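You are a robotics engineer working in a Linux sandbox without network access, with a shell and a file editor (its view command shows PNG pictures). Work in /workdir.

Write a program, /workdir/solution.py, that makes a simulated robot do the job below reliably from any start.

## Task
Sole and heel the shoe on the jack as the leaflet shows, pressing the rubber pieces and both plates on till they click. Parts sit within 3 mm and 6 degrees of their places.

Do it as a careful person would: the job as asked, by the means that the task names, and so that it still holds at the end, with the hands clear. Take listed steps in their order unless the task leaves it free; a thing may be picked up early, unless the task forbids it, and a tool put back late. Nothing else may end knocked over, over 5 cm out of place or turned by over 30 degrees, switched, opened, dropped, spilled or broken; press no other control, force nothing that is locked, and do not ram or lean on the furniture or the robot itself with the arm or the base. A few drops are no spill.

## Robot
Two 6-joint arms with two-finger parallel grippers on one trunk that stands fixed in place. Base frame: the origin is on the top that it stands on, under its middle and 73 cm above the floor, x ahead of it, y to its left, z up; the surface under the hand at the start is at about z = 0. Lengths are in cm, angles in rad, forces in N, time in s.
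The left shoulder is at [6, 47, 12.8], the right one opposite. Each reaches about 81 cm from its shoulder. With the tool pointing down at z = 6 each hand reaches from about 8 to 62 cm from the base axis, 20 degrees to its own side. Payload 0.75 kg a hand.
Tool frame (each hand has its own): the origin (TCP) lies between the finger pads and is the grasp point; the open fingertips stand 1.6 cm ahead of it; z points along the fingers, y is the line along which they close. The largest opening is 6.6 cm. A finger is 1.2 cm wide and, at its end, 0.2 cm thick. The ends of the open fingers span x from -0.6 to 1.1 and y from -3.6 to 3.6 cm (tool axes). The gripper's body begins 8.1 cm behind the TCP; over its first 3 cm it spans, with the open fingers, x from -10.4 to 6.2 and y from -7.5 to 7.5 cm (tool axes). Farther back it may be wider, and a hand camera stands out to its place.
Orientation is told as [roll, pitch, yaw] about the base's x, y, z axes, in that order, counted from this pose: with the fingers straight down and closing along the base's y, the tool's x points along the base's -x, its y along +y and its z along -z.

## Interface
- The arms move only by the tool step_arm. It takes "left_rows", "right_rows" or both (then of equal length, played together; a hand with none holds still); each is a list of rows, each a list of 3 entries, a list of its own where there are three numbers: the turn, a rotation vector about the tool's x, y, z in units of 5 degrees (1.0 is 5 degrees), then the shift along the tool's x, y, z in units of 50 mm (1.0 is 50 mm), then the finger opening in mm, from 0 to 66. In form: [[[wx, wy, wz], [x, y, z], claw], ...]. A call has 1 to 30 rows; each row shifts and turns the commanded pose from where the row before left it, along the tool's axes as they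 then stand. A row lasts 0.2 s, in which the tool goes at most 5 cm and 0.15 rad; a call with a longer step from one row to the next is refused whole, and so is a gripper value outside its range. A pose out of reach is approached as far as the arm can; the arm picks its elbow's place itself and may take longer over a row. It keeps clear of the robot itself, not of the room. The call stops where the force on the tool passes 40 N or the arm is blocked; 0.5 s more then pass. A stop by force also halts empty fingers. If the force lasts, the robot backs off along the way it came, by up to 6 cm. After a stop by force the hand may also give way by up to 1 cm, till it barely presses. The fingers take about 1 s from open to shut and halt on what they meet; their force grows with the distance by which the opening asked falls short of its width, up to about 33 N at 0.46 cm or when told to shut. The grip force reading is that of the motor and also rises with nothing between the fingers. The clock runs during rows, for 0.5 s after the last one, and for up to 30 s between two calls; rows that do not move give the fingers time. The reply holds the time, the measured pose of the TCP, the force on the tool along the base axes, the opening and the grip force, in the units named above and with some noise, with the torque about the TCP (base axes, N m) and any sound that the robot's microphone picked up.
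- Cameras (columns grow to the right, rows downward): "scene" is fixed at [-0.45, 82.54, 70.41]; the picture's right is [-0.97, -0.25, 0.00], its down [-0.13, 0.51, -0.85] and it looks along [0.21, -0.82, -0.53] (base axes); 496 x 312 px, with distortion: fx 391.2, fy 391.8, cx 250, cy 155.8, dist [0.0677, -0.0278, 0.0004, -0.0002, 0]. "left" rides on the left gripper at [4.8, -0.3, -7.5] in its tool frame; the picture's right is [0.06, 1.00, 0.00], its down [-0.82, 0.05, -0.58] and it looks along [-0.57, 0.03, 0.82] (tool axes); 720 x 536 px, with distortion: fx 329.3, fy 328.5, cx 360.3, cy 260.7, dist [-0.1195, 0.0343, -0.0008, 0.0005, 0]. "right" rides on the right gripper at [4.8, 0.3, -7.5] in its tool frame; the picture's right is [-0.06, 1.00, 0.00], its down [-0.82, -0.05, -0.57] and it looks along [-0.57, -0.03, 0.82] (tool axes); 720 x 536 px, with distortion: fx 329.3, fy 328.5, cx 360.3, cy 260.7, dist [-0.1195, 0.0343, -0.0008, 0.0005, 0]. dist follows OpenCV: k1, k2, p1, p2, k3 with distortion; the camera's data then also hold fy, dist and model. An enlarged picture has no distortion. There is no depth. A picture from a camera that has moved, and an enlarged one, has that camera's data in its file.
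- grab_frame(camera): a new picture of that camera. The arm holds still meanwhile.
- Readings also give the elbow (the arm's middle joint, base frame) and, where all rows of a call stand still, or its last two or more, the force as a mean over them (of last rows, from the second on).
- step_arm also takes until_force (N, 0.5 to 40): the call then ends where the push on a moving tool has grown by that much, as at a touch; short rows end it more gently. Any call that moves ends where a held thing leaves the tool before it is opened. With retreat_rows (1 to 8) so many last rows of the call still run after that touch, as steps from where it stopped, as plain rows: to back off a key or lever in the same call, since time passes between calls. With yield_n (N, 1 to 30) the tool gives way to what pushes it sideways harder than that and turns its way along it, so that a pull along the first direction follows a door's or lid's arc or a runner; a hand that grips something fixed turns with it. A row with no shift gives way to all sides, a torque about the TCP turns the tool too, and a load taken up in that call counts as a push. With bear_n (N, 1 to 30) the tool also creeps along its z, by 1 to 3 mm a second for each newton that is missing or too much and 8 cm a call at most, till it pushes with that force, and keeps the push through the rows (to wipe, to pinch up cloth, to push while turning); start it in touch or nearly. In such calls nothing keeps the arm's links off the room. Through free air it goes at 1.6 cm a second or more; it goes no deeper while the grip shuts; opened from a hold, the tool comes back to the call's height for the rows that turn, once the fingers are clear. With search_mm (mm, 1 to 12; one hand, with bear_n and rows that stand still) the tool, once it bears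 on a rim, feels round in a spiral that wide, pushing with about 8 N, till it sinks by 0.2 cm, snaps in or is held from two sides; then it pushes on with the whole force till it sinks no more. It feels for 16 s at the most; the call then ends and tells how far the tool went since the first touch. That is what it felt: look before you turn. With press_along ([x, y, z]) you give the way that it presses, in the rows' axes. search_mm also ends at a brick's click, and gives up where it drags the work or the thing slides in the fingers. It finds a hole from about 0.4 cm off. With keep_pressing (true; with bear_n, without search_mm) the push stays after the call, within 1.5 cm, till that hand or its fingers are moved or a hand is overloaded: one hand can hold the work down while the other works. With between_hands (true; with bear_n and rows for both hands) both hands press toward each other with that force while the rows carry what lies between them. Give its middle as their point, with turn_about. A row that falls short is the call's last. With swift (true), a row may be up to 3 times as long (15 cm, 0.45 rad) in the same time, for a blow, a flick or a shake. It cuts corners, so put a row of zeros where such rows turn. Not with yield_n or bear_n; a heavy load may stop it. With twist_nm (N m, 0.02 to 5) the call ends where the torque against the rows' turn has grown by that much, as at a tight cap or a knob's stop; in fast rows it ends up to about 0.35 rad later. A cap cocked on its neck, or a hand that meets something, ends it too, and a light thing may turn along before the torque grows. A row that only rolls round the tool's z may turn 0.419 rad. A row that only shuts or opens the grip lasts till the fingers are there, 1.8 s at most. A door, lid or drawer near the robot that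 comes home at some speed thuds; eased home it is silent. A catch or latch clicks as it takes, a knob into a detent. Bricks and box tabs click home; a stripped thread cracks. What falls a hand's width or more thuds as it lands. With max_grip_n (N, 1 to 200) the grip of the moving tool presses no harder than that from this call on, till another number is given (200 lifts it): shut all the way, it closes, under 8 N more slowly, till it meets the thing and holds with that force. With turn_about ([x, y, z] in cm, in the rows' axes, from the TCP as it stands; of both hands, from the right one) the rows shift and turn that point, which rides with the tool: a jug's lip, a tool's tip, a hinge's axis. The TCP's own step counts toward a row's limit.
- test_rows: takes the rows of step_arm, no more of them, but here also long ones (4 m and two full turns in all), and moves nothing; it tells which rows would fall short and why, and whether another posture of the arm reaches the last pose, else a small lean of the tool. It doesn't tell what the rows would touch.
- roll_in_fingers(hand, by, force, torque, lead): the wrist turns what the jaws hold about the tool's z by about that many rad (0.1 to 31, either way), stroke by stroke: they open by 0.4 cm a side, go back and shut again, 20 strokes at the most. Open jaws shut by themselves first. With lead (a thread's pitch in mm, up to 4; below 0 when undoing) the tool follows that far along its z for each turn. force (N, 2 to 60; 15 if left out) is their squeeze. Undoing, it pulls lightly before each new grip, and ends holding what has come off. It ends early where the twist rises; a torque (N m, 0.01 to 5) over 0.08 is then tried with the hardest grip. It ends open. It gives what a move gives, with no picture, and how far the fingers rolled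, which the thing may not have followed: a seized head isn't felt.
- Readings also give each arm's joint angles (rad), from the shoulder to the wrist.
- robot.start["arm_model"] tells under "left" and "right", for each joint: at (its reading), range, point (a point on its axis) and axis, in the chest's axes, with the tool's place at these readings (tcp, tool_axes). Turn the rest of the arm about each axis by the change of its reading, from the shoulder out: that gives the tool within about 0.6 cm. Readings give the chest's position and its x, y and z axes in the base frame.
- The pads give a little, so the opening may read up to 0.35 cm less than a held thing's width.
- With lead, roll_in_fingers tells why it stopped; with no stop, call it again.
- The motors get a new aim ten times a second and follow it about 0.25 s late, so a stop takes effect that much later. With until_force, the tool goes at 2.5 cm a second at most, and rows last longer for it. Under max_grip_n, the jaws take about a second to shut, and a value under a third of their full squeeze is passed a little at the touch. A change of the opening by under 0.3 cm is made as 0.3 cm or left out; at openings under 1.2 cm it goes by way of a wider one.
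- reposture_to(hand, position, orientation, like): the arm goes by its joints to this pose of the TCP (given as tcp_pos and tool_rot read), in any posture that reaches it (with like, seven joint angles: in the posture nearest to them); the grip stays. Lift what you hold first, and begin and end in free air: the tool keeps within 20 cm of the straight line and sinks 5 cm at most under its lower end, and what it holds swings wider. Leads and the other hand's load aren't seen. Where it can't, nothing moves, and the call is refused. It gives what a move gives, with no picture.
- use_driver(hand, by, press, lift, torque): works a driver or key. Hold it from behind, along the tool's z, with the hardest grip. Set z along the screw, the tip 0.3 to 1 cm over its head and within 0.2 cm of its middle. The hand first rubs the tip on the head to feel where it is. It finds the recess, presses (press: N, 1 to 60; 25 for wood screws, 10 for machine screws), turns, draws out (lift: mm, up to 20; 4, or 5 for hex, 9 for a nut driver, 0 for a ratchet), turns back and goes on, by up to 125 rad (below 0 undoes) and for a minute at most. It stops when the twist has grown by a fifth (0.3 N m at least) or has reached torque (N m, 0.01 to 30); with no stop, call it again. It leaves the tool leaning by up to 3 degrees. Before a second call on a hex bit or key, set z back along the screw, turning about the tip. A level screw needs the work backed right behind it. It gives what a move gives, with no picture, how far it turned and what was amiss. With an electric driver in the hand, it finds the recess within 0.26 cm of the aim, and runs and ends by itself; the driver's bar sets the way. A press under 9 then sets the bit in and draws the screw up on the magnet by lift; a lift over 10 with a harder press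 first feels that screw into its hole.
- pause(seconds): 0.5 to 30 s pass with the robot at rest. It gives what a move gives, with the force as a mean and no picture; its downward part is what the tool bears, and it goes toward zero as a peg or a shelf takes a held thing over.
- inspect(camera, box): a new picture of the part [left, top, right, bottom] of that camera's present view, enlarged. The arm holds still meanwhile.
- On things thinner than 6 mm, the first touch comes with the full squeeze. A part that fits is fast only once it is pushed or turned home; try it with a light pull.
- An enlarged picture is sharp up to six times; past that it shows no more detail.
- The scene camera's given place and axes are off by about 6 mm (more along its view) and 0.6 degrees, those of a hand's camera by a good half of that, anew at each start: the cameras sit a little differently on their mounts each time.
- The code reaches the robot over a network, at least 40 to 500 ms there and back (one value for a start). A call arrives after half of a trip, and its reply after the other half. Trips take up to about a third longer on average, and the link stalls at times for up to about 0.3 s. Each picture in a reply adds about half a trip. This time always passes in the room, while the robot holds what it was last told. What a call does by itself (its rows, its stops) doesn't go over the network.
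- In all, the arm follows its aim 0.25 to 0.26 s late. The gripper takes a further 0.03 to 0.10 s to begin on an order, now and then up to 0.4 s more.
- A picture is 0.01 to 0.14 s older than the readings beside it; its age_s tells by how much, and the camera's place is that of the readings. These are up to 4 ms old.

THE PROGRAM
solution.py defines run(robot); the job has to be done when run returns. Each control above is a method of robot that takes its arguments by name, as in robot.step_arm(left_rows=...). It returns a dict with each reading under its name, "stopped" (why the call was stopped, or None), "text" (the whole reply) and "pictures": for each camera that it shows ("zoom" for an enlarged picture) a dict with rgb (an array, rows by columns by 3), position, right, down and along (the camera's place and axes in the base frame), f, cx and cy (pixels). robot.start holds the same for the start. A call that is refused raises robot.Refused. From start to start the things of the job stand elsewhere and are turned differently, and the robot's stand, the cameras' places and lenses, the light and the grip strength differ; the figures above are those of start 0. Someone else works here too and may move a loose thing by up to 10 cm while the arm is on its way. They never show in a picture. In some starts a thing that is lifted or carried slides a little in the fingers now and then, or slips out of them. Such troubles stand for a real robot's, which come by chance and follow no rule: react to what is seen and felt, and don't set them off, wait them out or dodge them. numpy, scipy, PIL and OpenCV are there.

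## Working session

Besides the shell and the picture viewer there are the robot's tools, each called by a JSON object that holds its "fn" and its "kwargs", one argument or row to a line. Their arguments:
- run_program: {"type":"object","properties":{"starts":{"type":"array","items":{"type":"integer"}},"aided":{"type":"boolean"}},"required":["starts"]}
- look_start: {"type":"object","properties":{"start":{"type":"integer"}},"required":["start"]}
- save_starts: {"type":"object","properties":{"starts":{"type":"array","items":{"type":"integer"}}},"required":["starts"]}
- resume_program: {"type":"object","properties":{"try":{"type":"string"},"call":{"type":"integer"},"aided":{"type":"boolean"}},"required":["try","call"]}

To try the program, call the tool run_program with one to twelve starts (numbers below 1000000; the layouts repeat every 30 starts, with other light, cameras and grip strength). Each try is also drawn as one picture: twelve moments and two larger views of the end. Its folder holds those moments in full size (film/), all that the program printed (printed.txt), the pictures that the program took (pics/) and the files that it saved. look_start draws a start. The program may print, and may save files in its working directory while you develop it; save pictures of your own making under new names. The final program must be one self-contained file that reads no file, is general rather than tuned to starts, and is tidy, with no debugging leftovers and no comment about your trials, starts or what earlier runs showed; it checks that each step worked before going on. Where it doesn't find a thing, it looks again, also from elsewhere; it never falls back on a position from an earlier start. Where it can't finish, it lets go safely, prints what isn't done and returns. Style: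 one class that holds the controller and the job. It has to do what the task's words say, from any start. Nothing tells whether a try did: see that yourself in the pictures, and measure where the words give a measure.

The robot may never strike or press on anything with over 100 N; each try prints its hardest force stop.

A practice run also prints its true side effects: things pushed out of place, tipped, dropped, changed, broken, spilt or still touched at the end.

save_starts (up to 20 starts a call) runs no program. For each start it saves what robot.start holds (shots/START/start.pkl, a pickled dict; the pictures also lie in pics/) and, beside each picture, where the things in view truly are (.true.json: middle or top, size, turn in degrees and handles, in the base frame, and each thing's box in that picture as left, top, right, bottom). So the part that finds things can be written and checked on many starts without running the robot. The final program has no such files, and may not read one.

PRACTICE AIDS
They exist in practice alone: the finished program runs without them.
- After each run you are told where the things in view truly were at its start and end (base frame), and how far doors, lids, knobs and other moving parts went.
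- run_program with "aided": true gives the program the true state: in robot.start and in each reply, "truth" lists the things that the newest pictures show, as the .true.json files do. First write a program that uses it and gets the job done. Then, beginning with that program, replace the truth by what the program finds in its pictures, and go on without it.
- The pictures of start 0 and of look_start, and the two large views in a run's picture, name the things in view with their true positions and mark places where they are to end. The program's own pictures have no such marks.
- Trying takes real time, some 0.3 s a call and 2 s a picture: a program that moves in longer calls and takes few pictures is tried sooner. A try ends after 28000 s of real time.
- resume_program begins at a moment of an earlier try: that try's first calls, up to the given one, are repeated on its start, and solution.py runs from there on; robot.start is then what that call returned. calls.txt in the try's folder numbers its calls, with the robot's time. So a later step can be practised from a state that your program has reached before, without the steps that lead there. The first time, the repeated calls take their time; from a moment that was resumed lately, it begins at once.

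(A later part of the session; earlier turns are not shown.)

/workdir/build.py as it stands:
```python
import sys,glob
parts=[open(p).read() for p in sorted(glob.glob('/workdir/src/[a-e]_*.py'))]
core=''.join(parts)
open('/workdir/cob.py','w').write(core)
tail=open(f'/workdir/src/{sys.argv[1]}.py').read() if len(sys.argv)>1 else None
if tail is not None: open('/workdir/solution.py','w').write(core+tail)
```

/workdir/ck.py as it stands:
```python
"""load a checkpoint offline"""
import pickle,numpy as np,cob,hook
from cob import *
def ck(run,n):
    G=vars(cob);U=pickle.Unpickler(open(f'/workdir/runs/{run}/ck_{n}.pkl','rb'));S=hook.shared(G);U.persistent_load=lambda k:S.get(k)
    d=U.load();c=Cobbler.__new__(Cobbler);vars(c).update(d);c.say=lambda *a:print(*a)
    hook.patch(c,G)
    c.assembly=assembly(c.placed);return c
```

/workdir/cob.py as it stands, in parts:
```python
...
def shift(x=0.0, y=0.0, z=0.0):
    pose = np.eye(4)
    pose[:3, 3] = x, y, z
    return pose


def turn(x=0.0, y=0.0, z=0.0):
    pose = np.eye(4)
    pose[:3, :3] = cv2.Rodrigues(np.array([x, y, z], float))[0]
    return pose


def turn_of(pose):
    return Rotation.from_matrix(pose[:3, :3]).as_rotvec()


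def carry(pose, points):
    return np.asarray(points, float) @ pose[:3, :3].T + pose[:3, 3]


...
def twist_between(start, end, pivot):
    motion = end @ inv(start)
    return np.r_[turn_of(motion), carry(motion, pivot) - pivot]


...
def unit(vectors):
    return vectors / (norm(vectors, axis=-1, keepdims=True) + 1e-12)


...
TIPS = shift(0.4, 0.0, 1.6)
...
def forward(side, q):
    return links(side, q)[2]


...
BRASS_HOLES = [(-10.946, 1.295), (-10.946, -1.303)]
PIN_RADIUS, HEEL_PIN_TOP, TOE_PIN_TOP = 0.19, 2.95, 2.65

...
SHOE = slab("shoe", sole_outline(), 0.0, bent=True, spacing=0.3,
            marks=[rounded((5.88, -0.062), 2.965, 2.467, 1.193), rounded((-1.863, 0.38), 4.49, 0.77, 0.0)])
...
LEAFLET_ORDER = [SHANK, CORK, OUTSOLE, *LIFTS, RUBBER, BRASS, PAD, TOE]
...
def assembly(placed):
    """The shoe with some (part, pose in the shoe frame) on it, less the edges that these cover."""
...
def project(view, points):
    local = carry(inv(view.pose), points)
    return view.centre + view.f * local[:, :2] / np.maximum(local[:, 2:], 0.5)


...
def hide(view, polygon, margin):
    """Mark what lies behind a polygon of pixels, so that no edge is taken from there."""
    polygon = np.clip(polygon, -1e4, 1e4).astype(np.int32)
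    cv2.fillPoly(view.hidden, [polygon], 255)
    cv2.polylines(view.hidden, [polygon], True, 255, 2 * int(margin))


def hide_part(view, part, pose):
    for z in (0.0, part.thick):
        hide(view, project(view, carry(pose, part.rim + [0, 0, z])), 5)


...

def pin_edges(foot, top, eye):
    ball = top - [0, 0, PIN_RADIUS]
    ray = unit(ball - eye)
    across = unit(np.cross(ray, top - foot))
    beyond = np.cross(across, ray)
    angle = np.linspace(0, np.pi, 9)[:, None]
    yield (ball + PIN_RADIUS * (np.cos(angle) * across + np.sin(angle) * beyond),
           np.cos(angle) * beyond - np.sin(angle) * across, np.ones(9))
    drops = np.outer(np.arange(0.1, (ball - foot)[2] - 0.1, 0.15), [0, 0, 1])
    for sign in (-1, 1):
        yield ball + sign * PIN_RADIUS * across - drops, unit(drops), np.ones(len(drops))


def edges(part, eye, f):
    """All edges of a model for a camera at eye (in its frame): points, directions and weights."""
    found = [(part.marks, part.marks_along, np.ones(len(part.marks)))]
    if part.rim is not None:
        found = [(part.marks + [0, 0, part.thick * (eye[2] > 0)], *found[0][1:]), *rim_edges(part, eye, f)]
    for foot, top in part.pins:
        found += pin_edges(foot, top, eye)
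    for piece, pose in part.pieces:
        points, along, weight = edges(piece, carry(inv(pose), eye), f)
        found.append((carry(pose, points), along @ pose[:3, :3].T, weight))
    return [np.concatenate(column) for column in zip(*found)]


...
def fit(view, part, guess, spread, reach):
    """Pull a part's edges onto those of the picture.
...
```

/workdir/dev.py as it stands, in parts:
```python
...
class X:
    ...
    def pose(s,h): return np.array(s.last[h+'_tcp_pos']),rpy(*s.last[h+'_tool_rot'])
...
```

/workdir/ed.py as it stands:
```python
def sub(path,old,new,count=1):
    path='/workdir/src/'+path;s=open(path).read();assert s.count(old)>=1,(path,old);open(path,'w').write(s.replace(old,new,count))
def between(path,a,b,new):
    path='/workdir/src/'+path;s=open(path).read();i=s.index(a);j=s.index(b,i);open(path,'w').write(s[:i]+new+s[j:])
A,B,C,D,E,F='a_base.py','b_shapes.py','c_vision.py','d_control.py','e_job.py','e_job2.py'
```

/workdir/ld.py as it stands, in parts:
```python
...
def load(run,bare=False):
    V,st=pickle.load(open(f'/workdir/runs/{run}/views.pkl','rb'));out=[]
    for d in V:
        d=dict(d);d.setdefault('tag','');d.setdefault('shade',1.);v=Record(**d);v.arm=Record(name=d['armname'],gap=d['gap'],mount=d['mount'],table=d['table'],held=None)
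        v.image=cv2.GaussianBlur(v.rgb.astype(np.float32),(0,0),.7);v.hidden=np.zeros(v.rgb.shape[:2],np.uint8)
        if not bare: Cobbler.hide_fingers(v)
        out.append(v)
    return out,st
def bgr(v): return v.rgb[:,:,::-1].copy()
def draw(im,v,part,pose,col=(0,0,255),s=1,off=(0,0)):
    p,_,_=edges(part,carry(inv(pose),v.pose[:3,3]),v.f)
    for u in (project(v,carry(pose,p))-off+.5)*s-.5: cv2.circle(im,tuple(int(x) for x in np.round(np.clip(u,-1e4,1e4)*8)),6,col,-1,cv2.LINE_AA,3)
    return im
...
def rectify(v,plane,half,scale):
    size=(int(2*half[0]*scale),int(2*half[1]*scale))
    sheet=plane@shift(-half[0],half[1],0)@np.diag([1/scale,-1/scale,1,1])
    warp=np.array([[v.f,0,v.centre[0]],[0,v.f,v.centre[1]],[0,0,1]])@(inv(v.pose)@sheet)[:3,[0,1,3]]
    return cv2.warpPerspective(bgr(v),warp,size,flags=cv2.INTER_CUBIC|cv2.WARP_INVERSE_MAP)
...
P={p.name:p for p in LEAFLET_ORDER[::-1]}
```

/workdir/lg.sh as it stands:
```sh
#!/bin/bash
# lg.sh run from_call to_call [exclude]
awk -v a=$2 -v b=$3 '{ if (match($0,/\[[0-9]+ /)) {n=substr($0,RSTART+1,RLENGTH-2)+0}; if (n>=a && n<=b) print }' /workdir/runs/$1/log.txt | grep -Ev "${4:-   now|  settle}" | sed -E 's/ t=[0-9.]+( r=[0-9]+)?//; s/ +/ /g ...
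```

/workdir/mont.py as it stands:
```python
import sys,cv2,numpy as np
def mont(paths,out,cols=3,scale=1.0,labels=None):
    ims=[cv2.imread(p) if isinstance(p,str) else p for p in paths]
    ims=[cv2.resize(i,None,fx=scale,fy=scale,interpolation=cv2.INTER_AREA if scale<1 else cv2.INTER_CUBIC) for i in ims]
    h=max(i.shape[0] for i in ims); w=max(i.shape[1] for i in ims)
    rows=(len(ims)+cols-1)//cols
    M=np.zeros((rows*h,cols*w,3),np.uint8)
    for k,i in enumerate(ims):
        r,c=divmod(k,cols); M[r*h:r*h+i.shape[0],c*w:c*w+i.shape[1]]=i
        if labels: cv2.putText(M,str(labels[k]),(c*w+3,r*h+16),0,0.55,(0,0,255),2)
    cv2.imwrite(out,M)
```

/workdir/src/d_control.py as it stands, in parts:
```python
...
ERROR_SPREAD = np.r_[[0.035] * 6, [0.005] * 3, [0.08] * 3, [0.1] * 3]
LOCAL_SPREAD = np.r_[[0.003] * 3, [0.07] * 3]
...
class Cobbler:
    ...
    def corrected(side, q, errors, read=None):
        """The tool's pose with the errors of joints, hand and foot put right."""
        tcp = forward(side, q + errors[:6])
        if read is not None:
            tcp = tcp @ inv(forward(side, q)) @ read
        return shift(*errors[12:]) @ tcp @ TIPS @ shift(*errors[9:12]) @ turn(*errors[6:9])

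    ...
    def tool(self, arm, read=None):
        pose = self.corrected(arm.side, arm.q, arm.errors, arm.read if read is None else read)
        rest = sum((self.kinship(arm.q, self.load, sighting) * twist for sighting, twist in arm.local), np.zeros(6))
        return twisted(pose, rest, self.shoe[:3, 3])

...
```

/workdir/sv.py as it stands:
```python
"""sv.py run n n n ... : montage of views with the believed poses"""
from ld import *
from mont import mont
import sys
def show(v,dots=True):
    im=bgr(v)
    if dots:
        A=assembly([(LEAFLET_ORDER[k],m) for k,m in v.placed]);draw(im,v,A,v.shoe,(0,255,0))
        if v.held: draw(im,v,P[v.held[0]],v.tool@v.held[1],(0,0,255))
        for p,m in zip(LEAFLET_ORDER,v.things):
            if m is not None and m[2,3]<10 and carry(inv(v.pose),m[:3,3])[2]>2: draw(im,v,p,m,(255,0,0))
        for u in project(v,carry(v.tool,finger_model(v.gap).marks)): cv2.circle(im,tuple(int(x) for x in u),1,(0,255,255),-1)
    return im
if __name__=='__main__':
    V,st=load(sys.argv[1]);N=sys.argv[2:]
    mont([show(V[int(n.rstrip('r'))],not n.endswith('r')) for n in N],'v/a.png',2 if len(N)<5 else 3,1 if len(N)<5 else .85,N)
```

View /workdir/v/a.png

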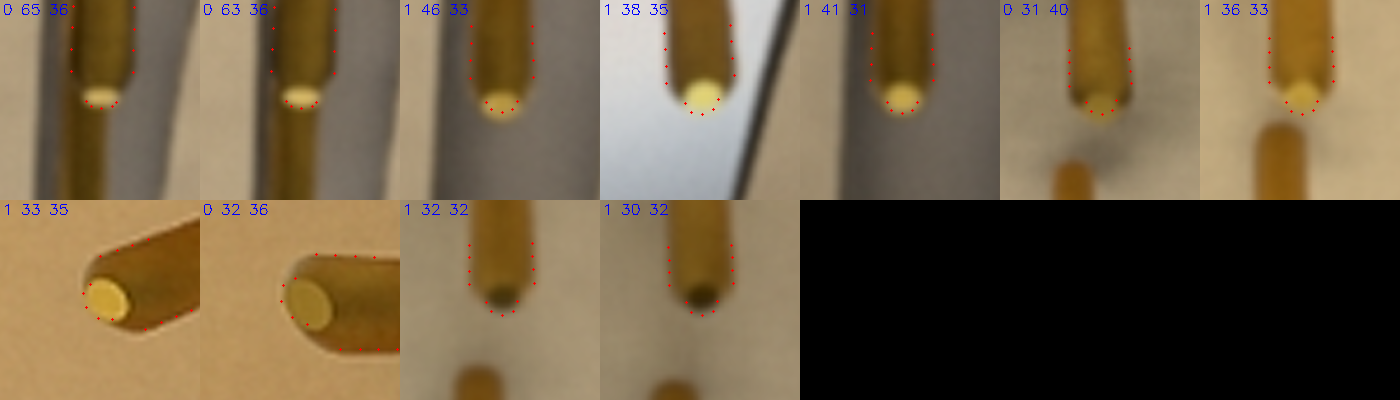

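```bash
cd /workdir && python - <<'E'
from ed import *
sub(B,"PIN_RADIUS, HEEL_PIN_TOP, TOE_PIN_TOP = 0.19, 2.95, 2.65","PIN_RADIUS, PIN_TIP, HEEL_PIN_TOP, TOE_PIN_TOP = 0.19, 0.115, 3.08, 2.72")
between(C,"def pin_edges(","def edges(",'''def pin_edges(foot, top, eye):
    """The far half of a pin's blunt tip, and its two flanks under the taper."""
    away = unit((top - eye) * [1, 1, 0])
    across = np.cross(away, [0, 0, 1])
    angle = np.linspace(0, np.pi, 7)[:, None]
    yield (top + PIN_TIP * (np.cos(angle) * across + np.sin(angle) * away),
           np.cos(angle) * away - np.sin(angle) * across, np.ones(7))
    drops = np.outer(np.arange(0.25, (top - foot)[2] - 0.1, 0.15), [0, 0, 1])
    for sign in (-1, 1):
        yield top + sign * PIN_RADIUS * across - drops, unit(drops), np.ones(len(drops))


''')
E
python build.py && cat > t1.py <<'E'
from ld import *
from mont import mont
V,st=load('022_start2');ims=[]
for n in (7,8,9,10,11,12,13,14,15,19,20,21,22,26,27,28,29):
    v=V[n];A=assembly([(LEAFLET_ORDER[k],m) for k,m in v.placed])
    S=v.shoe
    if v.held:
        part=P[v.held[0]];own=Record(**{**vars(v),'pose':v.mount})
        h=fit(own,part,v.held[1],[.008,.08,.03,.15,.03,.04],.3);h=fit(own,part,h.pose,[.008,.08,.03,.15,.03,.04],.1)
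        hide_part(v,part,v.tool@h.pose)
    E=dict(rim=None,marks=np.zeros((0,3)),marks_along=np.zeros((0,3)))
    top=Record(**E,pins=[],pieces=A.pieces[-1:]);sole=Record(**E,pins=[],pieces=A.pieces[:1]);pins=Record(**E,pins=A.pins[:2],pieces=[])
    piv=carry(S,(-8.68,0,2))
    sp=[.002]*3+[.3]*3
    r=fit(v,A,S,sp,.35);r=fit(v,A,r.pose,sp,.12)
    t=fit(v,top,r.pose,[.002,.002,.02,.2,.2,.2],.15)
    p=fit(v,pins,r.pose,[.001]*3+[.15,.15,.01],.15)
    f=lambda q:(S[:3,:3].T@twist_between(S,q,piv)[3:])
    print(n,'all',f(r.pose),'%.2f %.2f'%(r.support,r.seen),'top',f(t.pose),'%.3f'%twist_between(S,t.pose,piv)[2],'%.2f %.2f'%(t.support,t.seen),'pins',f(p.pose),'%.2f %.2f'%(p.support,p.seen),'S',S[:3,3],
      'held' ,carry(inv(S)@v.tool@h.pose@inv(part.seat),(-8.68,0,part.seat[2,3])) if v.held else '')
    if n in(7,19,26,15,22,29):
        u=project(v,piv[None])[0];hh=2.4*v.f/norm(piv-v.pose[:3,3]);s=230/hh
        im=cv2.warpAffine(bgr(v),np.array([[s,0,-(u[0]-hh)*s+s/2-.5],[0,s,-(u[1]-hh)*s+s/2-.5]]),(460,460),flags=cv2.INTER_CUBIC)
        draw(im,v,pins,p.pose,(0,255,0),s,u-hh);ims.append(im)
mont(ims,'v/a.png',3)
E
python t1.py
```

```text
7 all [ 0.064 -0.071 -0.047] 0.72 0.53 top [ 0.064 -0.074 -0.05 ] -0.002 0.93 1.00 pins [ 0.062 -0.016 -0.048] 0.72 1.00 S [27.532 -5.954 13.224] held [-11.729  -0.242   7.432]
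8 all [-0.014 -0.062 -0.021] 0.71 0.16 top [-0.012 -0.061 -0.018] -0.001 0.86 0.35 pins [-0.014 -0.062 -0.021] 0.00 0.00 S [27.576 -5.982 13.234] held [-8.581 -0.047  3.4  ]
9 all [-0.072  0.017 -0.08 ] 0.68 0.16 top [-0.022 -0.006  0.005] -0.001 0.85 0.34 pins [-0.072  0.017 -0.08 ] 0.00 0.00 S [27.583 -5.986 13.234] held [-8.578 -0.149  3.105]
10 all [-0.001 -0.035 -0.027] 0.73 0.18 top [-0.001 -0.034 -0.026] -0.001 0.87 0.40 pins [-0.001 -0.035 -0.027] 0.00 0.00 S [27.583 -5.986 13.23 ] held [-8.909 -0.083  3.415]
11 all [ 0.044 -0.141  0.115] 0.58 0.14 top [-0.008 -0.274  0.032] 0.019 0.88 0.30 pins [ 0.044 -0.141  0.115] 0.00 0.00 S [27.588 -5.989 13.228] held [-8.682 -0.284  2.498]
12 all [ 0.041 -0.146  0.099] 0.51 0.16 top [ 0.004 -0.269  0.012] 0.016 0.89 0.33 pins [ 0.041 -0.146  0.099] 0.00 0.00 S [27.588 -5.989 13.228] held [-8.703 -0.336  3.143]
13 all [ 0.047 -0.113  0.116] 0.55 0.15 top [-0.014 -0.263  0.026] 0.023 0.87 0.31 pins [ 0.047 -0.113  0.116] 0.00 0.00 S [27.547 -6.002 13.232] held [-8.63  -0.303  2.257]
14 all [0.005 0.    0.041] 0.80 0.15 top [-0.026 -0.064 -0.011] 0.000 0.88 0.31 pins [0.005 0.    0.041] 0.00 0.00 S [27.547 -6.002 13.232] held [-8.644 -0.076  2.295]
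15 all [0.32  0.001 0.679] 0.40 0.56 top [0.352 0.002 0.744] 0.004 0.39 1.00 pins [ 0.249 -0.007  0.68 ] 0.61 1.00 S [27.547 -6.002 13.232] held 
19 all [-0.058 -0.016 -0.1  ] 0.65 0.49 top [-0.057 -0.023 -0.085] 0.003 0.65 0.93 pins [-0.024 -0.012 -0.099] 0.78 1.00 S [27.547 -6.002 13.232] held [-11.684  -0.079   7.53 ]
20 all [0.083 0.016 0.086] 0.75 0.15 top [ 0.03  -0.023 -0.007] -0.001 0.88 0.31 pins [0.083 0.016 0.086] 0.00 0.00 S [27.551 -5.999 13.243] held [-8.444 -0.075  3.242]
21 all [-0.005  0.026  0.057] 0.85 0.14 top [-0.036 -0.021  0.007] -0.000 0.92 0.27 pins [-0.005  0.026  0.057] 0.00 0.00 S [27.552 -5.999 13.246] held [-8.699 -0.057  2.078]
22 all [0.17  0.033 0.473] 0.41 0.55 top [0.195 0.021 0.533] -0.001 0.38 1.00 pins [0.344 0.05  0.472] 0.61 1.00 S [27.552 -5.999 13.246] held 
26 all [-0.056 -0.026 -0.001] 0.81 0.45 top [-0.056 -0.029  0.   ] 0.005 0.90 0.89 pins [ 0.037 -0.022 -0.001] 0.79 1.00 S [27.552 -5.999 13.246] held [-11.768  -0.311   7.862]
27 all [-0.07  -0.019  0.   ] 0.86 0.15 top [-0.081 -0.03  -0.02 ] 0.003 0.88 0.29 pins [-0.07  -0.019  0.   ] 0.00 0.00 S [27.563 -5.99  13.248] held [-8.493 -0.205  3.283]
28 all [ 0.036 -0.007  0.024] 0.46 0.13 top [ 0.022 -0.017 -0.007] 0.029 0.91 0.27 pins [ 0.036 -0.007  0.024] 0.00 0.00 S [27.563 -5.99  13.248] held [-8.643 -0.09   2.416]
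29 all [ 0.241 -0.027  0.496] 0.23 0.53 top [ 0.341 -0.011  0.669] 0.025 0.33 1.00 pins [0.388 0.021 0.495] 0.53 1.00 S [27.563 -5.99  13.248] held 
```

View /workdir/v/a.png

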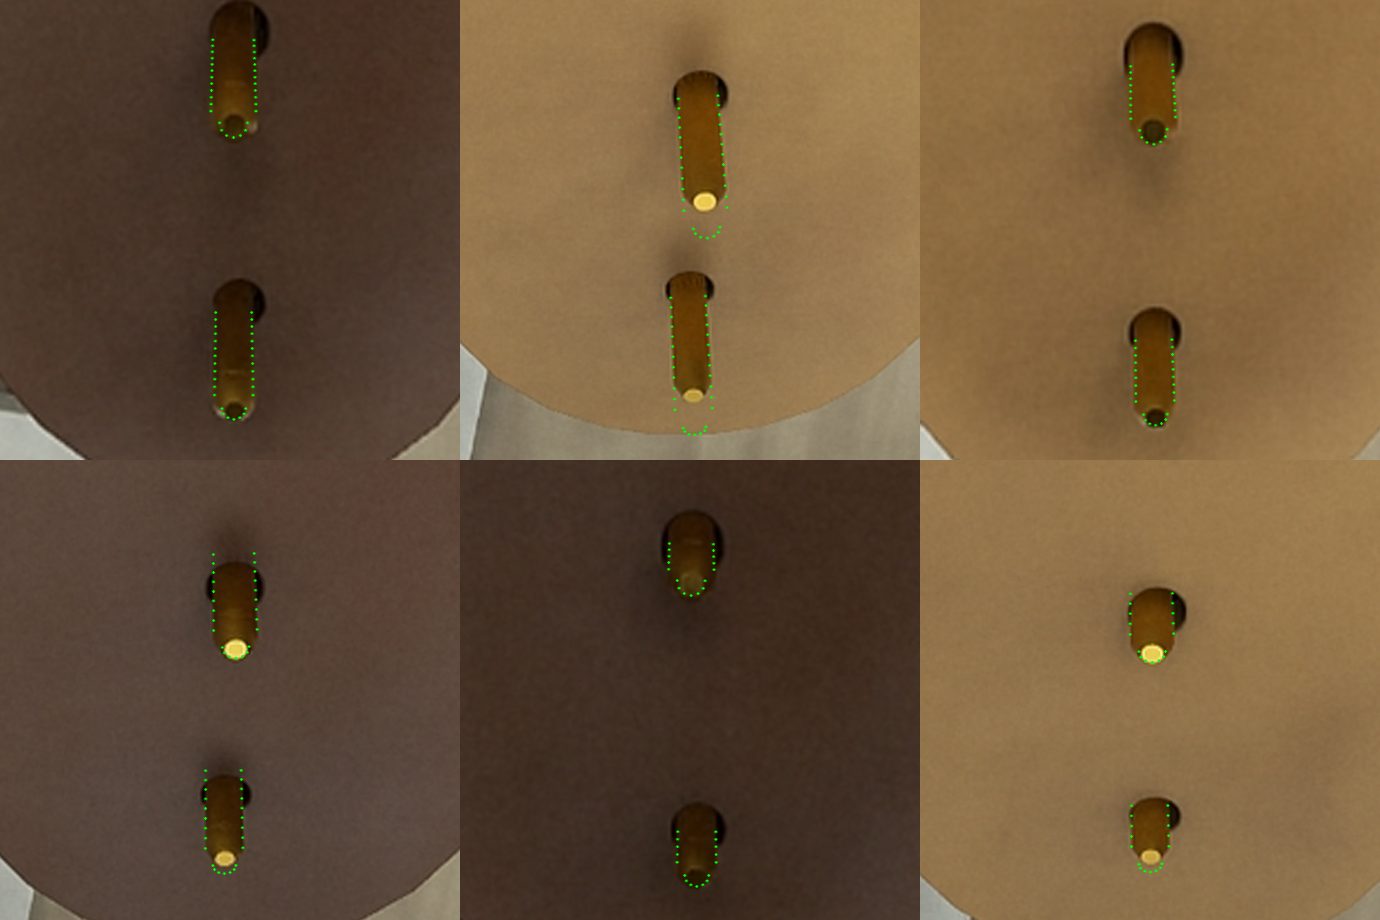

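```bash
cd /workdir && cat > t2.py <<'E'
from ld import *
V,st=load('022_start2')
for n in range(7,16):
    v=V[n];f=forward(1,v.q);print(n,v.call,'q',v.q,'read-fk',twist_between(f,v.read,f[:3,3]),'tool',v.tool[:3,3],'read',(v.read@TIPS)[:3,3], 'corr',twist_between(v.read@TIPS,v.tool,v.tool[:3,3]))
E
python t2.py; ./lg.sh 022_start2 238 266 xxxx; python sv.py 022_start2 9 11 12 13
```

```text
7 238 q [ 1.11   0.578  0.745  0.141  1.635 -0.518] read-fk [-0.003  0.002  0.001 -0.152 -0.065 -0.035] tool [27.24   3.365 20.752] read [27.33   2.566 20.905] corr [ 0.011 -0.03  -0.015 -0.074  0.801 -0.147]
8 241 q [ 1.075  0.431  1.127  0.157  1.415 -0.592] read-fk [-0.003  0.002  0.    -0.122 -0.107  0.006] tool [27.528  0.185 16.738] read [27.504 -0.566 16.866] corr [ 0.009 -0.036 -0.007  0.034  0.751 -0.12 ]
9 244 q [ 1.079  0.405  1.183  0.157  1.36  -0.604] read-fk [-0.003  0.001 -0.002 -0.044 -0.08  -0.038] tool [27.446  0.172 16.374] read [27.376 -0.566 16.467] corr [ 0.009 -0.035 -0.006  0.078  0.738 -0.084]
10 246 q [ 1.08   0.436  1.119  0.152  1.41  -0.592] read-fk [-0.004  0.002  0.001 -0.189 -0.096 -0.04 ] tool [27.506  0.503 16.723] read [27.436 -0.242 16.832] corr [ 0.009 -0.036 -0.008  0.079  0.745 -0.1  ]
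11 252 q [ 1.08   0.424  1.178  0.155  1.365 -0.599] read-fk [-0.002  0.001  0.001 -0.191 -0.067  0.023] tool [27.32   0.229 15.592] read [27.244 -0.493 15.7  ] corr [ 0.009 -0.036 -0.007  0.084  0.722 -0.099]
12 254 q [ 1.107  0.513  0.984  0.091  1.567 -0.555] read-fk [-0.006  0.002  0.001 -0.088 -0.101 -0.03 ] tool [27.293  0.209 16.611] read [27.229 -0.573 16.738] corr [ 0.01  -0.039 -0.007  0.074  0.783 -0.116]
13 256 q [ 1.086  0.44   1.145  0.147  1.407 -0.593] read-fk [-0.002 -0.    -0.001 -0.026 -0.099 -0.014] tool [27.266  0.154 15.663] read [27.197 -0.579 15.785] corr [ 0.009 -0.035 -0.009  0.079  0.734 -0.113]
14 264 q [ 1.075  0.417  1.189  0.159  1.354 -0.604] read-fk [-0.003  0.001  0.001 -0.155 -0.079  0.031] tool [27.482  0.109 15.632] read [27.434 -0.602 15.748] corr [ 0.008 -0.034 -0.008  0.058  0.712 -0.109]
15 270 q [ 1.065  0.429  1.084  0.155  1.461 -0.593] read-fk [-0.     0.001  0.002 -0.129 -0.029  0.105] tool [27.983 -0.09  18.214] read [27.922 -0.826 18.342] corr [ 0.008 -0.034 -0.01   0.072  0.736 -0.12 ]
[238] hold 7 sup .91 seen .87 [ .003 -.006 .029 -.114 .001 .014]
[238] shoe 7 sup .76 seen .53 [-. .026 -.004 .117 -.064 -.044]
[241] hold 8 sup .90 seen .88 [-. . . -.007 .001 . ]
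[241] shoe 8 sup .80 seen .16 [ .024 .012 .005 -.025 -.049 -.023]
[241] settle [ .004 -.006 .006 -.129 .002 -.215] [ 1. -1. 1. -1. -1. -1.]
[242] settle [ .004 -.003 -.006 .036 .004 -.122] [ 1. -1. 1. -1. -1. -1.]
[243] lower [-.018 .01 -. .017 .007 -.801] [ 7.8 11.9 8.2]
[244] hold 9 sup .91 seen .88 [ . -.011 . -.003 .002 .01 ]
[244] shoe 9 sup .70 seen .16 [-. .025 .014 .067 .016 .017]
[244] thread (0, 0) miss .8 entry 1.95 [ .031 -.03 2.144 .03 -.03 2.068]
[246] hold 10 sup .90 seen .88 [ . -.001 . -.001 . .001]
[246] shoe 10 sup .81 seen .18 [ .025 .011 .004 -.003 -.062 -.025]
[246] settle [-.011 .003 .004 -.074 -.343 -.278] [ 1. 1. -1. -1. 1. 1.]
[247] settle [ .008 .004 -.004 -.108 -.122 -.033] [ 1. 1. -1. -1. 1. -1.]
[248] settle [ .009 -.005 -.002 .045 -.069 -.04 ] [-1. 1. -1. 1. 1. 1.]
[249] settle [ .01 -.005 .003 -.065 -.038 -.102] [-1. 1. -1. -1. 1. 1.]
[250] settle [ .011 -.005 -.004 -.04 -.025 -.068] [-1. 1. -1. -1. 1. -1.]
[251] lower [-.011 .001 .003 .141 -.04 -.012] [11.1 23.4 3.9]
[252] hold 11 sup .87 seen .84 [-.001 -.113 -.001 -.026 -.002 .059]
[252] shoe 11 sup .78 seen .14 [ .022 -.007 .018 -.184 -.113 .172]
[252] thread (0, 0) miss .8 entry 1.95 [-.064 -.139 1.67 -.084 -.142 1.348]
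[254] hold 12 sup .90 seen .88 [ .001 .113 -. -.02 -.005 -.052]
[254] shoe 12 sup .78 seen .16 [ .023 -.005 .015 -.191 -.143 .189]
[256] hold 13 sup .85 seen .88 [ .001 .018 -.001 -.015 -.003 -.009]
[256] shoe 13 sup .77 seen .15 [ .018 -.015 .018 -.186 -.096 .156]
[256] settle [ .032 -.002 -.003 .189 -.156 .94 ] [-1. -1. 1. 1. -1. -1.]
[257] settle [ .02 -.007 -.004 .225 -.127 .619] [-1. -1. 1. 1. -1. -1.]
[258] settle [ .015 -.01 -.006 .204 -.122 .533] [-1. -1. 1. -1. -1. -1.]
[259] settle [ .01 .002 -.001 -.017 .067 -.037] [-1. -1. 1. -1. -1. 1.]
[260] settle [ .007 . .004 -.016 .095 -.093] [-1. -1. 1. 1. -1. 1.]
[261] settle [ .002 -. .002 -.085 .128 -.166] [-1. -1. 1. 1. -1. -1.]
[262] settle [-.002 .002 -.003 -.037 .132 -.188] [ 1. -1. 1. 1. -1. -1.]
[263] lower [-.002 .002 .001 -.053 -.102 -.071] [2.7 5. 6.4]
[264] hold 14 sup .88 seen .88 [ .001 .004 . -.055 -.002 .015]
[264] shoe 14 sup .78 seen .15 [ .008 .012 .009 .004 -.057 .102]
[264] thread (.1, 0) miss 2.6 entry 1.95 [-.058 .059 1.31 -.058 .054 1.317]
[265] lower [ .005 -.001 .002 -.035 -.01 .065] [1. 7.3 6.8]
```

View /workdir/v/a.png

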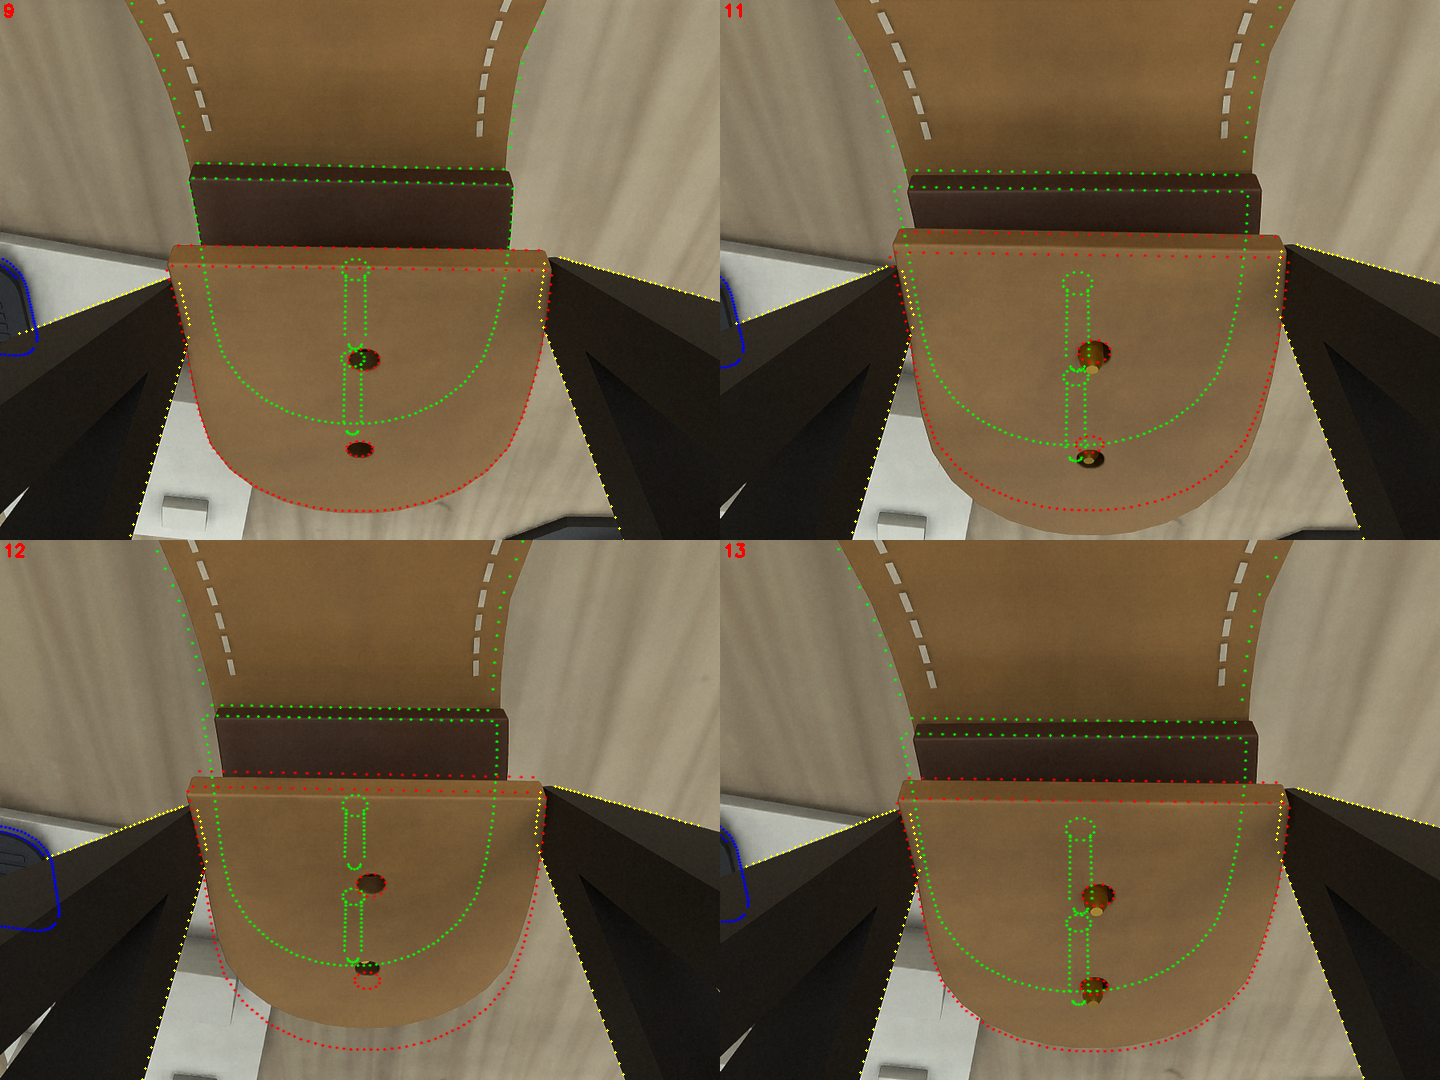

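```bash
cd /workdir && ls runs/022_start2 | head -30; tail -n 40 runs/022_start2/printed.txt | cut -c1-400; python - <<'E'
import json,glob
f=sorted(glob.glob('/workdir/shots/2/pics/*scene*.true.json'))[0]
for t in json.load(open(f)) if isinstance(json.load(open(f)),list) else json.load(open(f))['things']: print({k:v for k,v in t.items() if k!='box'})
E
```

```text
calls.txt
ck_211.pkl
ck_270.pkl
ck_294.pkl
ck_319.pkl
film
film.png
log.txt
pics
printed.txt
solution.py
views.pkl
failed ['rubber heel piece']
{'name': 'steel shank', 'centre': [45.5, 7.8, 0.3], 'size': [8.8, 1.4, 2.1], 'yaw': 143.0, 'tilt': 14, 'foot_top_z': [-1.7, 2.4]}
{'name': 'cork filler', 'centre': [47.6, 22.8, 2.0], 'size': [5.8, 4.8, 0.4], 'yaw': -102.0, 'tilt': 0, 'foot_top_z': [1.8, 2.2]}
{'name': 'leather outsole', 'centre': [30.1, 32.3, 1.2], 'size': [25.0, 9.0, 2.3], 'yaw': -11.0, 'tilt': 0, 'foot_top_z': [0.0, 2.3]}
{'name': 'brown heel lift', 'centre': [23.4, -30.4, 2.1], 'size': [7.1, 6.2, 0.5], 'yaw': -84.0, 'tilt': 0, 'foot_top_z': [1.8, 2.3]}
{'name': 'tan heel lift', 'centre': [32.7, -29.4, 2.1], 'size': [7.1, 6.2, 0.5], 'yaw': -84.0, 'tilt': 0, 'foot_top_z': [1.8, 2.3]}
{'name': 'brown heel lift', 'centre': [33.7, -38.6, 2.1], 'size': [7.1, 6.2, 0.5], 'yaw': -84.0, 'tilt': 0, 'foot_top_z': [1.8, 2.3]}
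{'name': 'tan heel lift', 'centre': [24.3, -39.6, 2.1], 'size': [7.1, 6.2, 0.5], 'yaw': -84.0, 'tilt': 0, 'foot_top_z': [1.8, 2.3]}
{'name': 'rubber heel piece', 'centre': [25.3, -48.7, 2.1], 'size': [7.1, 6.2, 0.6], 'yaw': -84.0, 'tilt': 0, 'foot_top_z': [1.8, 2.4]}
{'name': 'brass heel plate', 'centre': [34.4, -45.1, 1.8], 'size': [2.7, 5.5, 0.8], 'yaw': -84.0, 'tilt': 0, 'foot_top_z': [1.4, 2.2]}
{'name': 'steel toe plate', 'centre': [35.1, -50.8, 2.0], 'size': [2.7, 6.8, 0.4], 'yaw': -84.0, 'tilt': 0, 'foot_top_z': [1.8, 2.2]}
{'name': 'rubber grip pad', 'centre': [45.7, 13.8, 1.8], 'size': [6.6, 5.4, 1.0], 'yaw': -102.0, 'tilt': 0, 'foot_top_z': [1.4, 2.3]}
{'name': 'lasted shoe', 'centre': [27.5, -6.0, 10.3], 'size': [25.0, 9.0, 11.8], 'yaw': -90.0, 'tilt': 0, 'foot_top_z': [4.4, 16.3]}
{'name': 'leaflet', 'centre': [56.0, -33.8, 13.3], 'size': [42.0, 19.3, 26.5], 'yaw': -100.0, 'tilt': 0, 'foot_top_z': [0.0, 26.5]}
{'name': 'heel parts board', 'centre': [29.0, -39.3, 0.9], 'size': [28.0, 18.0, 1.8], 'yaw': -84.0, 'tilt': 0, 'foot_top_z': [0.0, 1.8]}
{'name': 'sole parts board', 'centre': [42.0, 25.5, 1.8], 'size': [28.0, 18.0, 3.6], 'yaw': -102.0, 'tilt': 0, 'foot_top_z': [0.0, 3.6]}
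```

```bash
cd /workdir && cat > t3.py <<'E'
from ld import *
from mont import mont
V,st=load('022_start2')
# table-plane rectification of successive views: does the background agree?
ims=[]
ref=None
for n in (8,9,10,11,12,13,14):
    v=V[n];im=rectify(v,shift(27.5,-6,0),(25,25),16);g=cv2.cvtColor(im,cv2.COLOR_BGR2GRAY).astype(np.float32)
    v2=Record(**{**vars(v)});hid=v.hidden.copy()
    A=assembly([]);hide_part(v,SHOE,v.shoe@shift(z=.5)@SHOE.seat);hide(v,project(v,carry(v.shoe@SHOE.seat,SHOE.rim*1.2)),25);hide_part(v,P[v.held[0]],v.tool@v.held[1]@np.diag([1.2,1.2,1,1]))
    v2.rgb=np.dstack([255-v.hidden]*3);m=rectify(v2,shift(27.5,-6,0),(25,25),16)[:,:,0]>250;m=cv2.erode(m.astype(np.uint8),np.ones((9,9)))
    g=cv2.GaussianBlur(g,(0,0),1.5)-cv2.GaussianBlur(g,(0,0),6)
    if ref is None: ref=(g,m);ims.append(im*m[:,:,None])
    mm=(ref[1]*cv2.erode(m,np.ones((25,25)))).astype(np.float32)
    best=max((float((ref[0]*np.roll(g,(dy,dx),(0,1))*mm).sum()),dx/16,dy/16) for dx in range(-10,11) for dy in range(-10,11))
    print(n,best,mm.sum())
mont(ims,'v/a.png',1)
E
python t3.py
```

```text
8 (287022.90625, 0.0, 0.0) 15692.0
9 (286502.5, 0.0, 0.0625) 13075.0
10 (467813.34375, -0.0625, -0.0625) 20802.0
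11 (122798.421875, 0.0, 0.0625) 7686.0
12 (58042.9296875, -0.0625, 0.0625) 14279.0
13 (66200.796875, -0.0625, 0.0) 8536.0
14 (87530.328125, 0.0, -0.0625) 6800.0
```

```bash
cd /workdir
grep -n "seat \|thread\|CHECKPOINT\|shoe " runs/020_start2/log.txt | cut -c1-170 | head -50
```

```text
17:[40 t=88 r=113] CHECKPOINT 40 steel shank
32:[54 t=132 r=167] shoe 19 sup 0.99 seen 0.22 [ 0.001 -0.002 -0.     0.016 -0.01   0.012]
34:[57 t=136 r=175] shoe 20 sup 0.89 seen 0.19 [-0.001 -0.    -0.     0.014  0.022 -0.035]
43:[62 t=143 r=186] shoe 21 sup 0.88 seen 0.20 [-0.002 -0.002 -0.     0.021 -0.031 -0.014]
45:[67 t=149 r=195] shoe 22 sup 0.96 seen 0.37 [-0.001 -0.003 -0.002  0.011 -0.001  0.014]
46:[67 t=149 r=195] seat 22 steel shank sup 0.90 merit 0.73 [ 0.025 -0.036  0.006 -0.008 -0.061  0.015]
47:[70 t=159 r=205] shoe 23 sup 0.90 seen 0.18 [-0.002  0.005 -0.004 -0.012  0.072  0.005]
48:[70 t=159 r=205] seat 23 steel shank sup 0.74 merit 0.63 [ 0.129 -0.108  0.002  0.059 -0.177  0.643]
63:[88 t=181 r=231] shoe 24 sup 0.92 seen 0.16 [-0.002  0.005 -0.002  0.007 -0.021  0.006]
64:[88 t=181 r=231] seat 24 steel shank sup 0.74 merit 0.62 [ 0.081 -0.053  0.     0.217 -0.279  0.908]
65:[88 t=181 r=231] CHECKPOINT 88 cork filler
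87:[110 t=225 r=287] shoe 30 sup 0.90 seen 0.37 [ 0.003 -0.002 -0.003 -0.011 -0.026  0.039]
89:[113 t=229 r=295] shoe 31 sup 0.81 seen 0.18 [ 0.004  0.001 -0.002  0.018 -0.048 -0.016]
102:[122 t=241 r=318] shoe 32 sup 0.84 seen 0.18 [ 0.002  0.001 -0.001 -0.026 -0.032  0.024]
104:[127 t=246 r=327] shoe 33 sup 0.92 seen 0.30 [ 0.001  0.001 -0.001  0.006  0.009 -0.002]
105:[127 t=246 r=327] seat 33 cork filler sup 0.86 merit 0.76 [ 0.004  0.007 -0.001 -0.031 -0.001  0.433]
106:[130 t=256 r=337] shoe 34 sup 0.88 seen 0.35 [ 0.005  0.006 -0.001  0.055 -0.038  0.004]
107:[130 t=256 r=338] seat 34 cork filler sup 0.89 merit 0.81 [-0.011 -0.003 -0.001  0.067 -0.079  0.364]
121:[147 t=277 r=380] shoe 35 sup 0.88 seen 0.36 [ 0.004  0.005  0.    -0.001 -0.008  0.02 ]
122:[147 t=277 r=380] seat 35 cork filler sup 0.89 merit 0.79 [-0.014  0.003 -0.     0.057 -0.095  0.358]
123:[147 t=277 r=380] CHECKPOINT 147 leather outsole
137:[162 t=317 r=446] shoe 39 sup 0.00 seen 0.00 [0. 0. 0. 0. 0. 0.]
139:[164 t=320 r=453] shoe 40 sup 0.85 seen 0.27 [-0.003  0.001 -0.002  0.006 -0.013  0.025]
141:[167 t=324 r=463] shoe 41 sup 0.00 seen 0.00 [0. 0. 0. 0. 0. 0.]
153:[175 t=335 r=487] shoe 42 sup 0.00 seen 0.00 [0. 0. 0. 0. 0. 0.]
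156:[177 t=337 r=492] shoe 43 sup 0.00 seen 0.00 [0. 0. 0. 0. 0. 0.]
162:[179 t=339 r=499] shoe 44 sup 0.00 seen 0.00 [0. 0. 0. 0. 0. 0.]
164:[184 t=343 r=506] shoe 45 sup 0.00 seen 0.00 [0. 0. 0. 0. 0. 0.]
165:[184 t=343 r=506] seat 45 leather outsole sup 0.93 merit 0.48 [ 0.003 -0.001 -0.001  0.017 -0.015 -0.002]
166:[184 t=343 r=506] CHECKPOINT 184 brown heel lift
181:[198 t=369 r=540] shoe 49 sup 0.67 seen 0.47 [ 0.004 -0.014 -0.017 -0.059 -0.198  0.143]
183:[201 t=373 r=547] shoe 50 sup 0.99 seen 0.02 [ 0.001  0.001  0.002  0.034 -0.016  0.021]
190:[204 t=377 r=553] shoe 51 sup 1.00 seen 0.03 [-0.     0.001  0.001  0.038 -0.005  0.012]
195:[211 t=386 r=571] shoe 52 sup 0.98 seen 0.05 [ 0.001 -0.    -0.001  0.044  0.013  0.004]
196:[211 t=386 r=571] seat 52 brown heel lift sup 0.83 merit 0.63 [-0.007  0.009 -0.001  0.065 -0.018 -0.023]
197:[211 t=386 r=571] CHECKPOINT 211 tan heel lift
```

```bash
cd /workdir && python sv.py 020_start2 40 44 45 49 50 52
```

```text
(no output)
```

View /workdir/v/a.png

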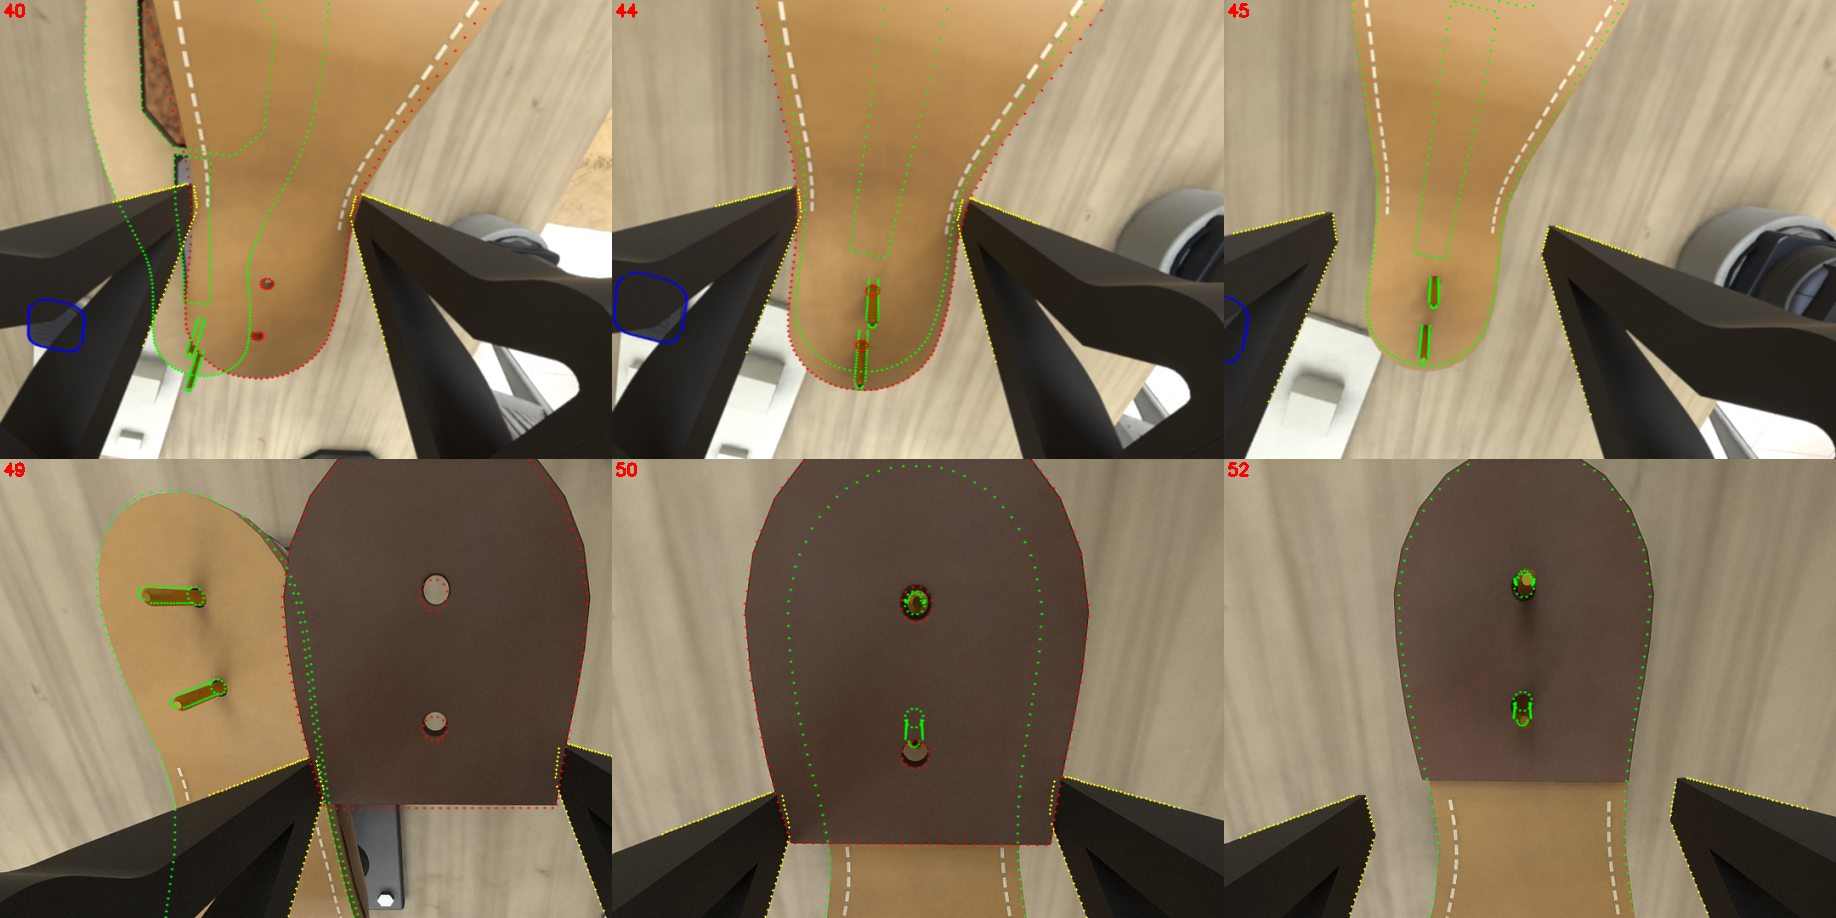

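```bash
cd /workdir && ls runs/02*/ck_* runs/01[6-9]*/ck_* 2>/dev/null | tr '\n' ' '; cat > t4.py <<'E'
from ck import *
import itertools
np.set_printoptions(precision=3,suppress=True,linewidth=200)
data=[]
for run,n in (('020_start2',184),('021_start0',155),('020_start0',None)):
    if n is None:
        import glob;n=max(int(f.split('_')[-1][:-4]) for f in glob.glob(f'runs/{run}/ck_*'))
    c=ck(run,n);S=c.sightings
    def misses(values):
        shoe = shift(*values[30:33]) @ turn(z=values[33]);errors = dict(zip((-1, 1), values[:30].reshape(2, 15)))
        return np.concatenate([twist_between(c.corrected(s.arm.side, s.q, errors[s.arm.side], s.read) @ s.shoe, shoe, shoe[:3, 3]) for s in S])
    values = np.r_[c.left.errors, c.right.errors, c.shoe[:3, 3], turn_of(c.shoe)[2]]
    m=misses(values);J=np.array([(misses(values+1e-3*e)-m)/1e-3 for e in np.eye(34)]).T
    usual = np.r_[np.zeros(30), values[30:32], 13.25, values[33]]
    data.append((S,m+J@(usual-values),J));print(run,len(S),c.shoe[:3,3])
P=np.diag(np.r_[ERROR_SPREAD, ERROR_SPREAD, 10, 10, 0.15, 1]**2)
def ll(kern,scale,load,rs,ts,floor,div):
    tot=0
    for S,m,J in data:
        K=np.array([[(a.arm is b.arm)*kern(scale*norm((a.q-b.q)*[2,1.5,1,1,1,.7]))*(1 if a.load==b.load else load) for a in S] for b in S])
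        N=np.kron(K,np.diag(np.r_[[rs]*3,[ts]*3]**2))+J@P@J.T
        f0=np.diag(np.square(LOCAL_SPREAD/5))
        for k,s in enumerate(S): N[6*k:6*k+6,6*k:6*k+6]+=(s.doubt-f0)*div+f0*floor**2
        tot+=-.5*m@np.linalg.solve(N,m)-.5*np.linalg.slogdet(N)[1]
    return tot
from scipy.optimize import minimize
for name,k in (('exp',lambda d:np.exp(-d)),('m32',lambda d:(1+d)*np.exp(-d)),('se',lambda d:np.exp(-d*d/2))):
    f=lambda x:-ll(k,np.exp(x[0]),1/(1+np.exp(x[1])),np.exp(x[2]),np.exp(x[3]),np.exp(x[4]),np.exp(x[5]))
    x0=np.log([1,.4,.003,.07,1,1]);r=minimize(f,x0,method='Nelder-Mead',options=dict(maxfev=250));x=np.exp(r.x);x[1]=1/(1+x[1])
    print(name,'%.1f -> %.1f'%(-f(x0),-r.fun),np.round(x,4).tolist())
E
python t4.py
```

```text
runs/016_start0/ck_118.pkl runs/016_start0/ck_40.pkl runs/016_start0/ck_77.pkl runs/016_start1/ck_45.pkl runs/020_start0/ck_134.pkl runs/020_start0/ck_175.pkl runs/020_start0/ck_201.pkl runs/020_start0/ck_230.pkl runs/020_start0/ck_40.pkl runs/020_start0/ck_89.pkl runs/020_start2/ck_147.pkl runs/020_start2/ck_184.pkl runs/020_start2/ck_211.pkl runs/020_start2/ck_40.pkl runs/020_start2/ck_88.pkl runs/021_start0/ck_134.pkl runs/021_start0/ck_155.pkl runs/022_start2/ck_211.pkl runs/022_start2/ck_270.pkl runs/022_start2/ck_294.pkl runs/022_start2/ck_319.pkl 020_start2 22 [27.593 -5.931 13.231]
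021_start0 23 [27.546 -5.693 13.362]
020_start0 24 [27.39  -5.765 13.364]
exp 1368.6 -> 1533.3 [0.4437, 0.0, 0.0, 0.0, 1.1728, 0.1876]
m32 1399.8 -> 1533.3 [0.4437, 0.0, 0.0, 0.0, 1.1728, 0.1876]
se 1392.9 -> 1533.3 [0.4437, 0.0, 0.0, 0.0, 1.1728, 0.1876]
```

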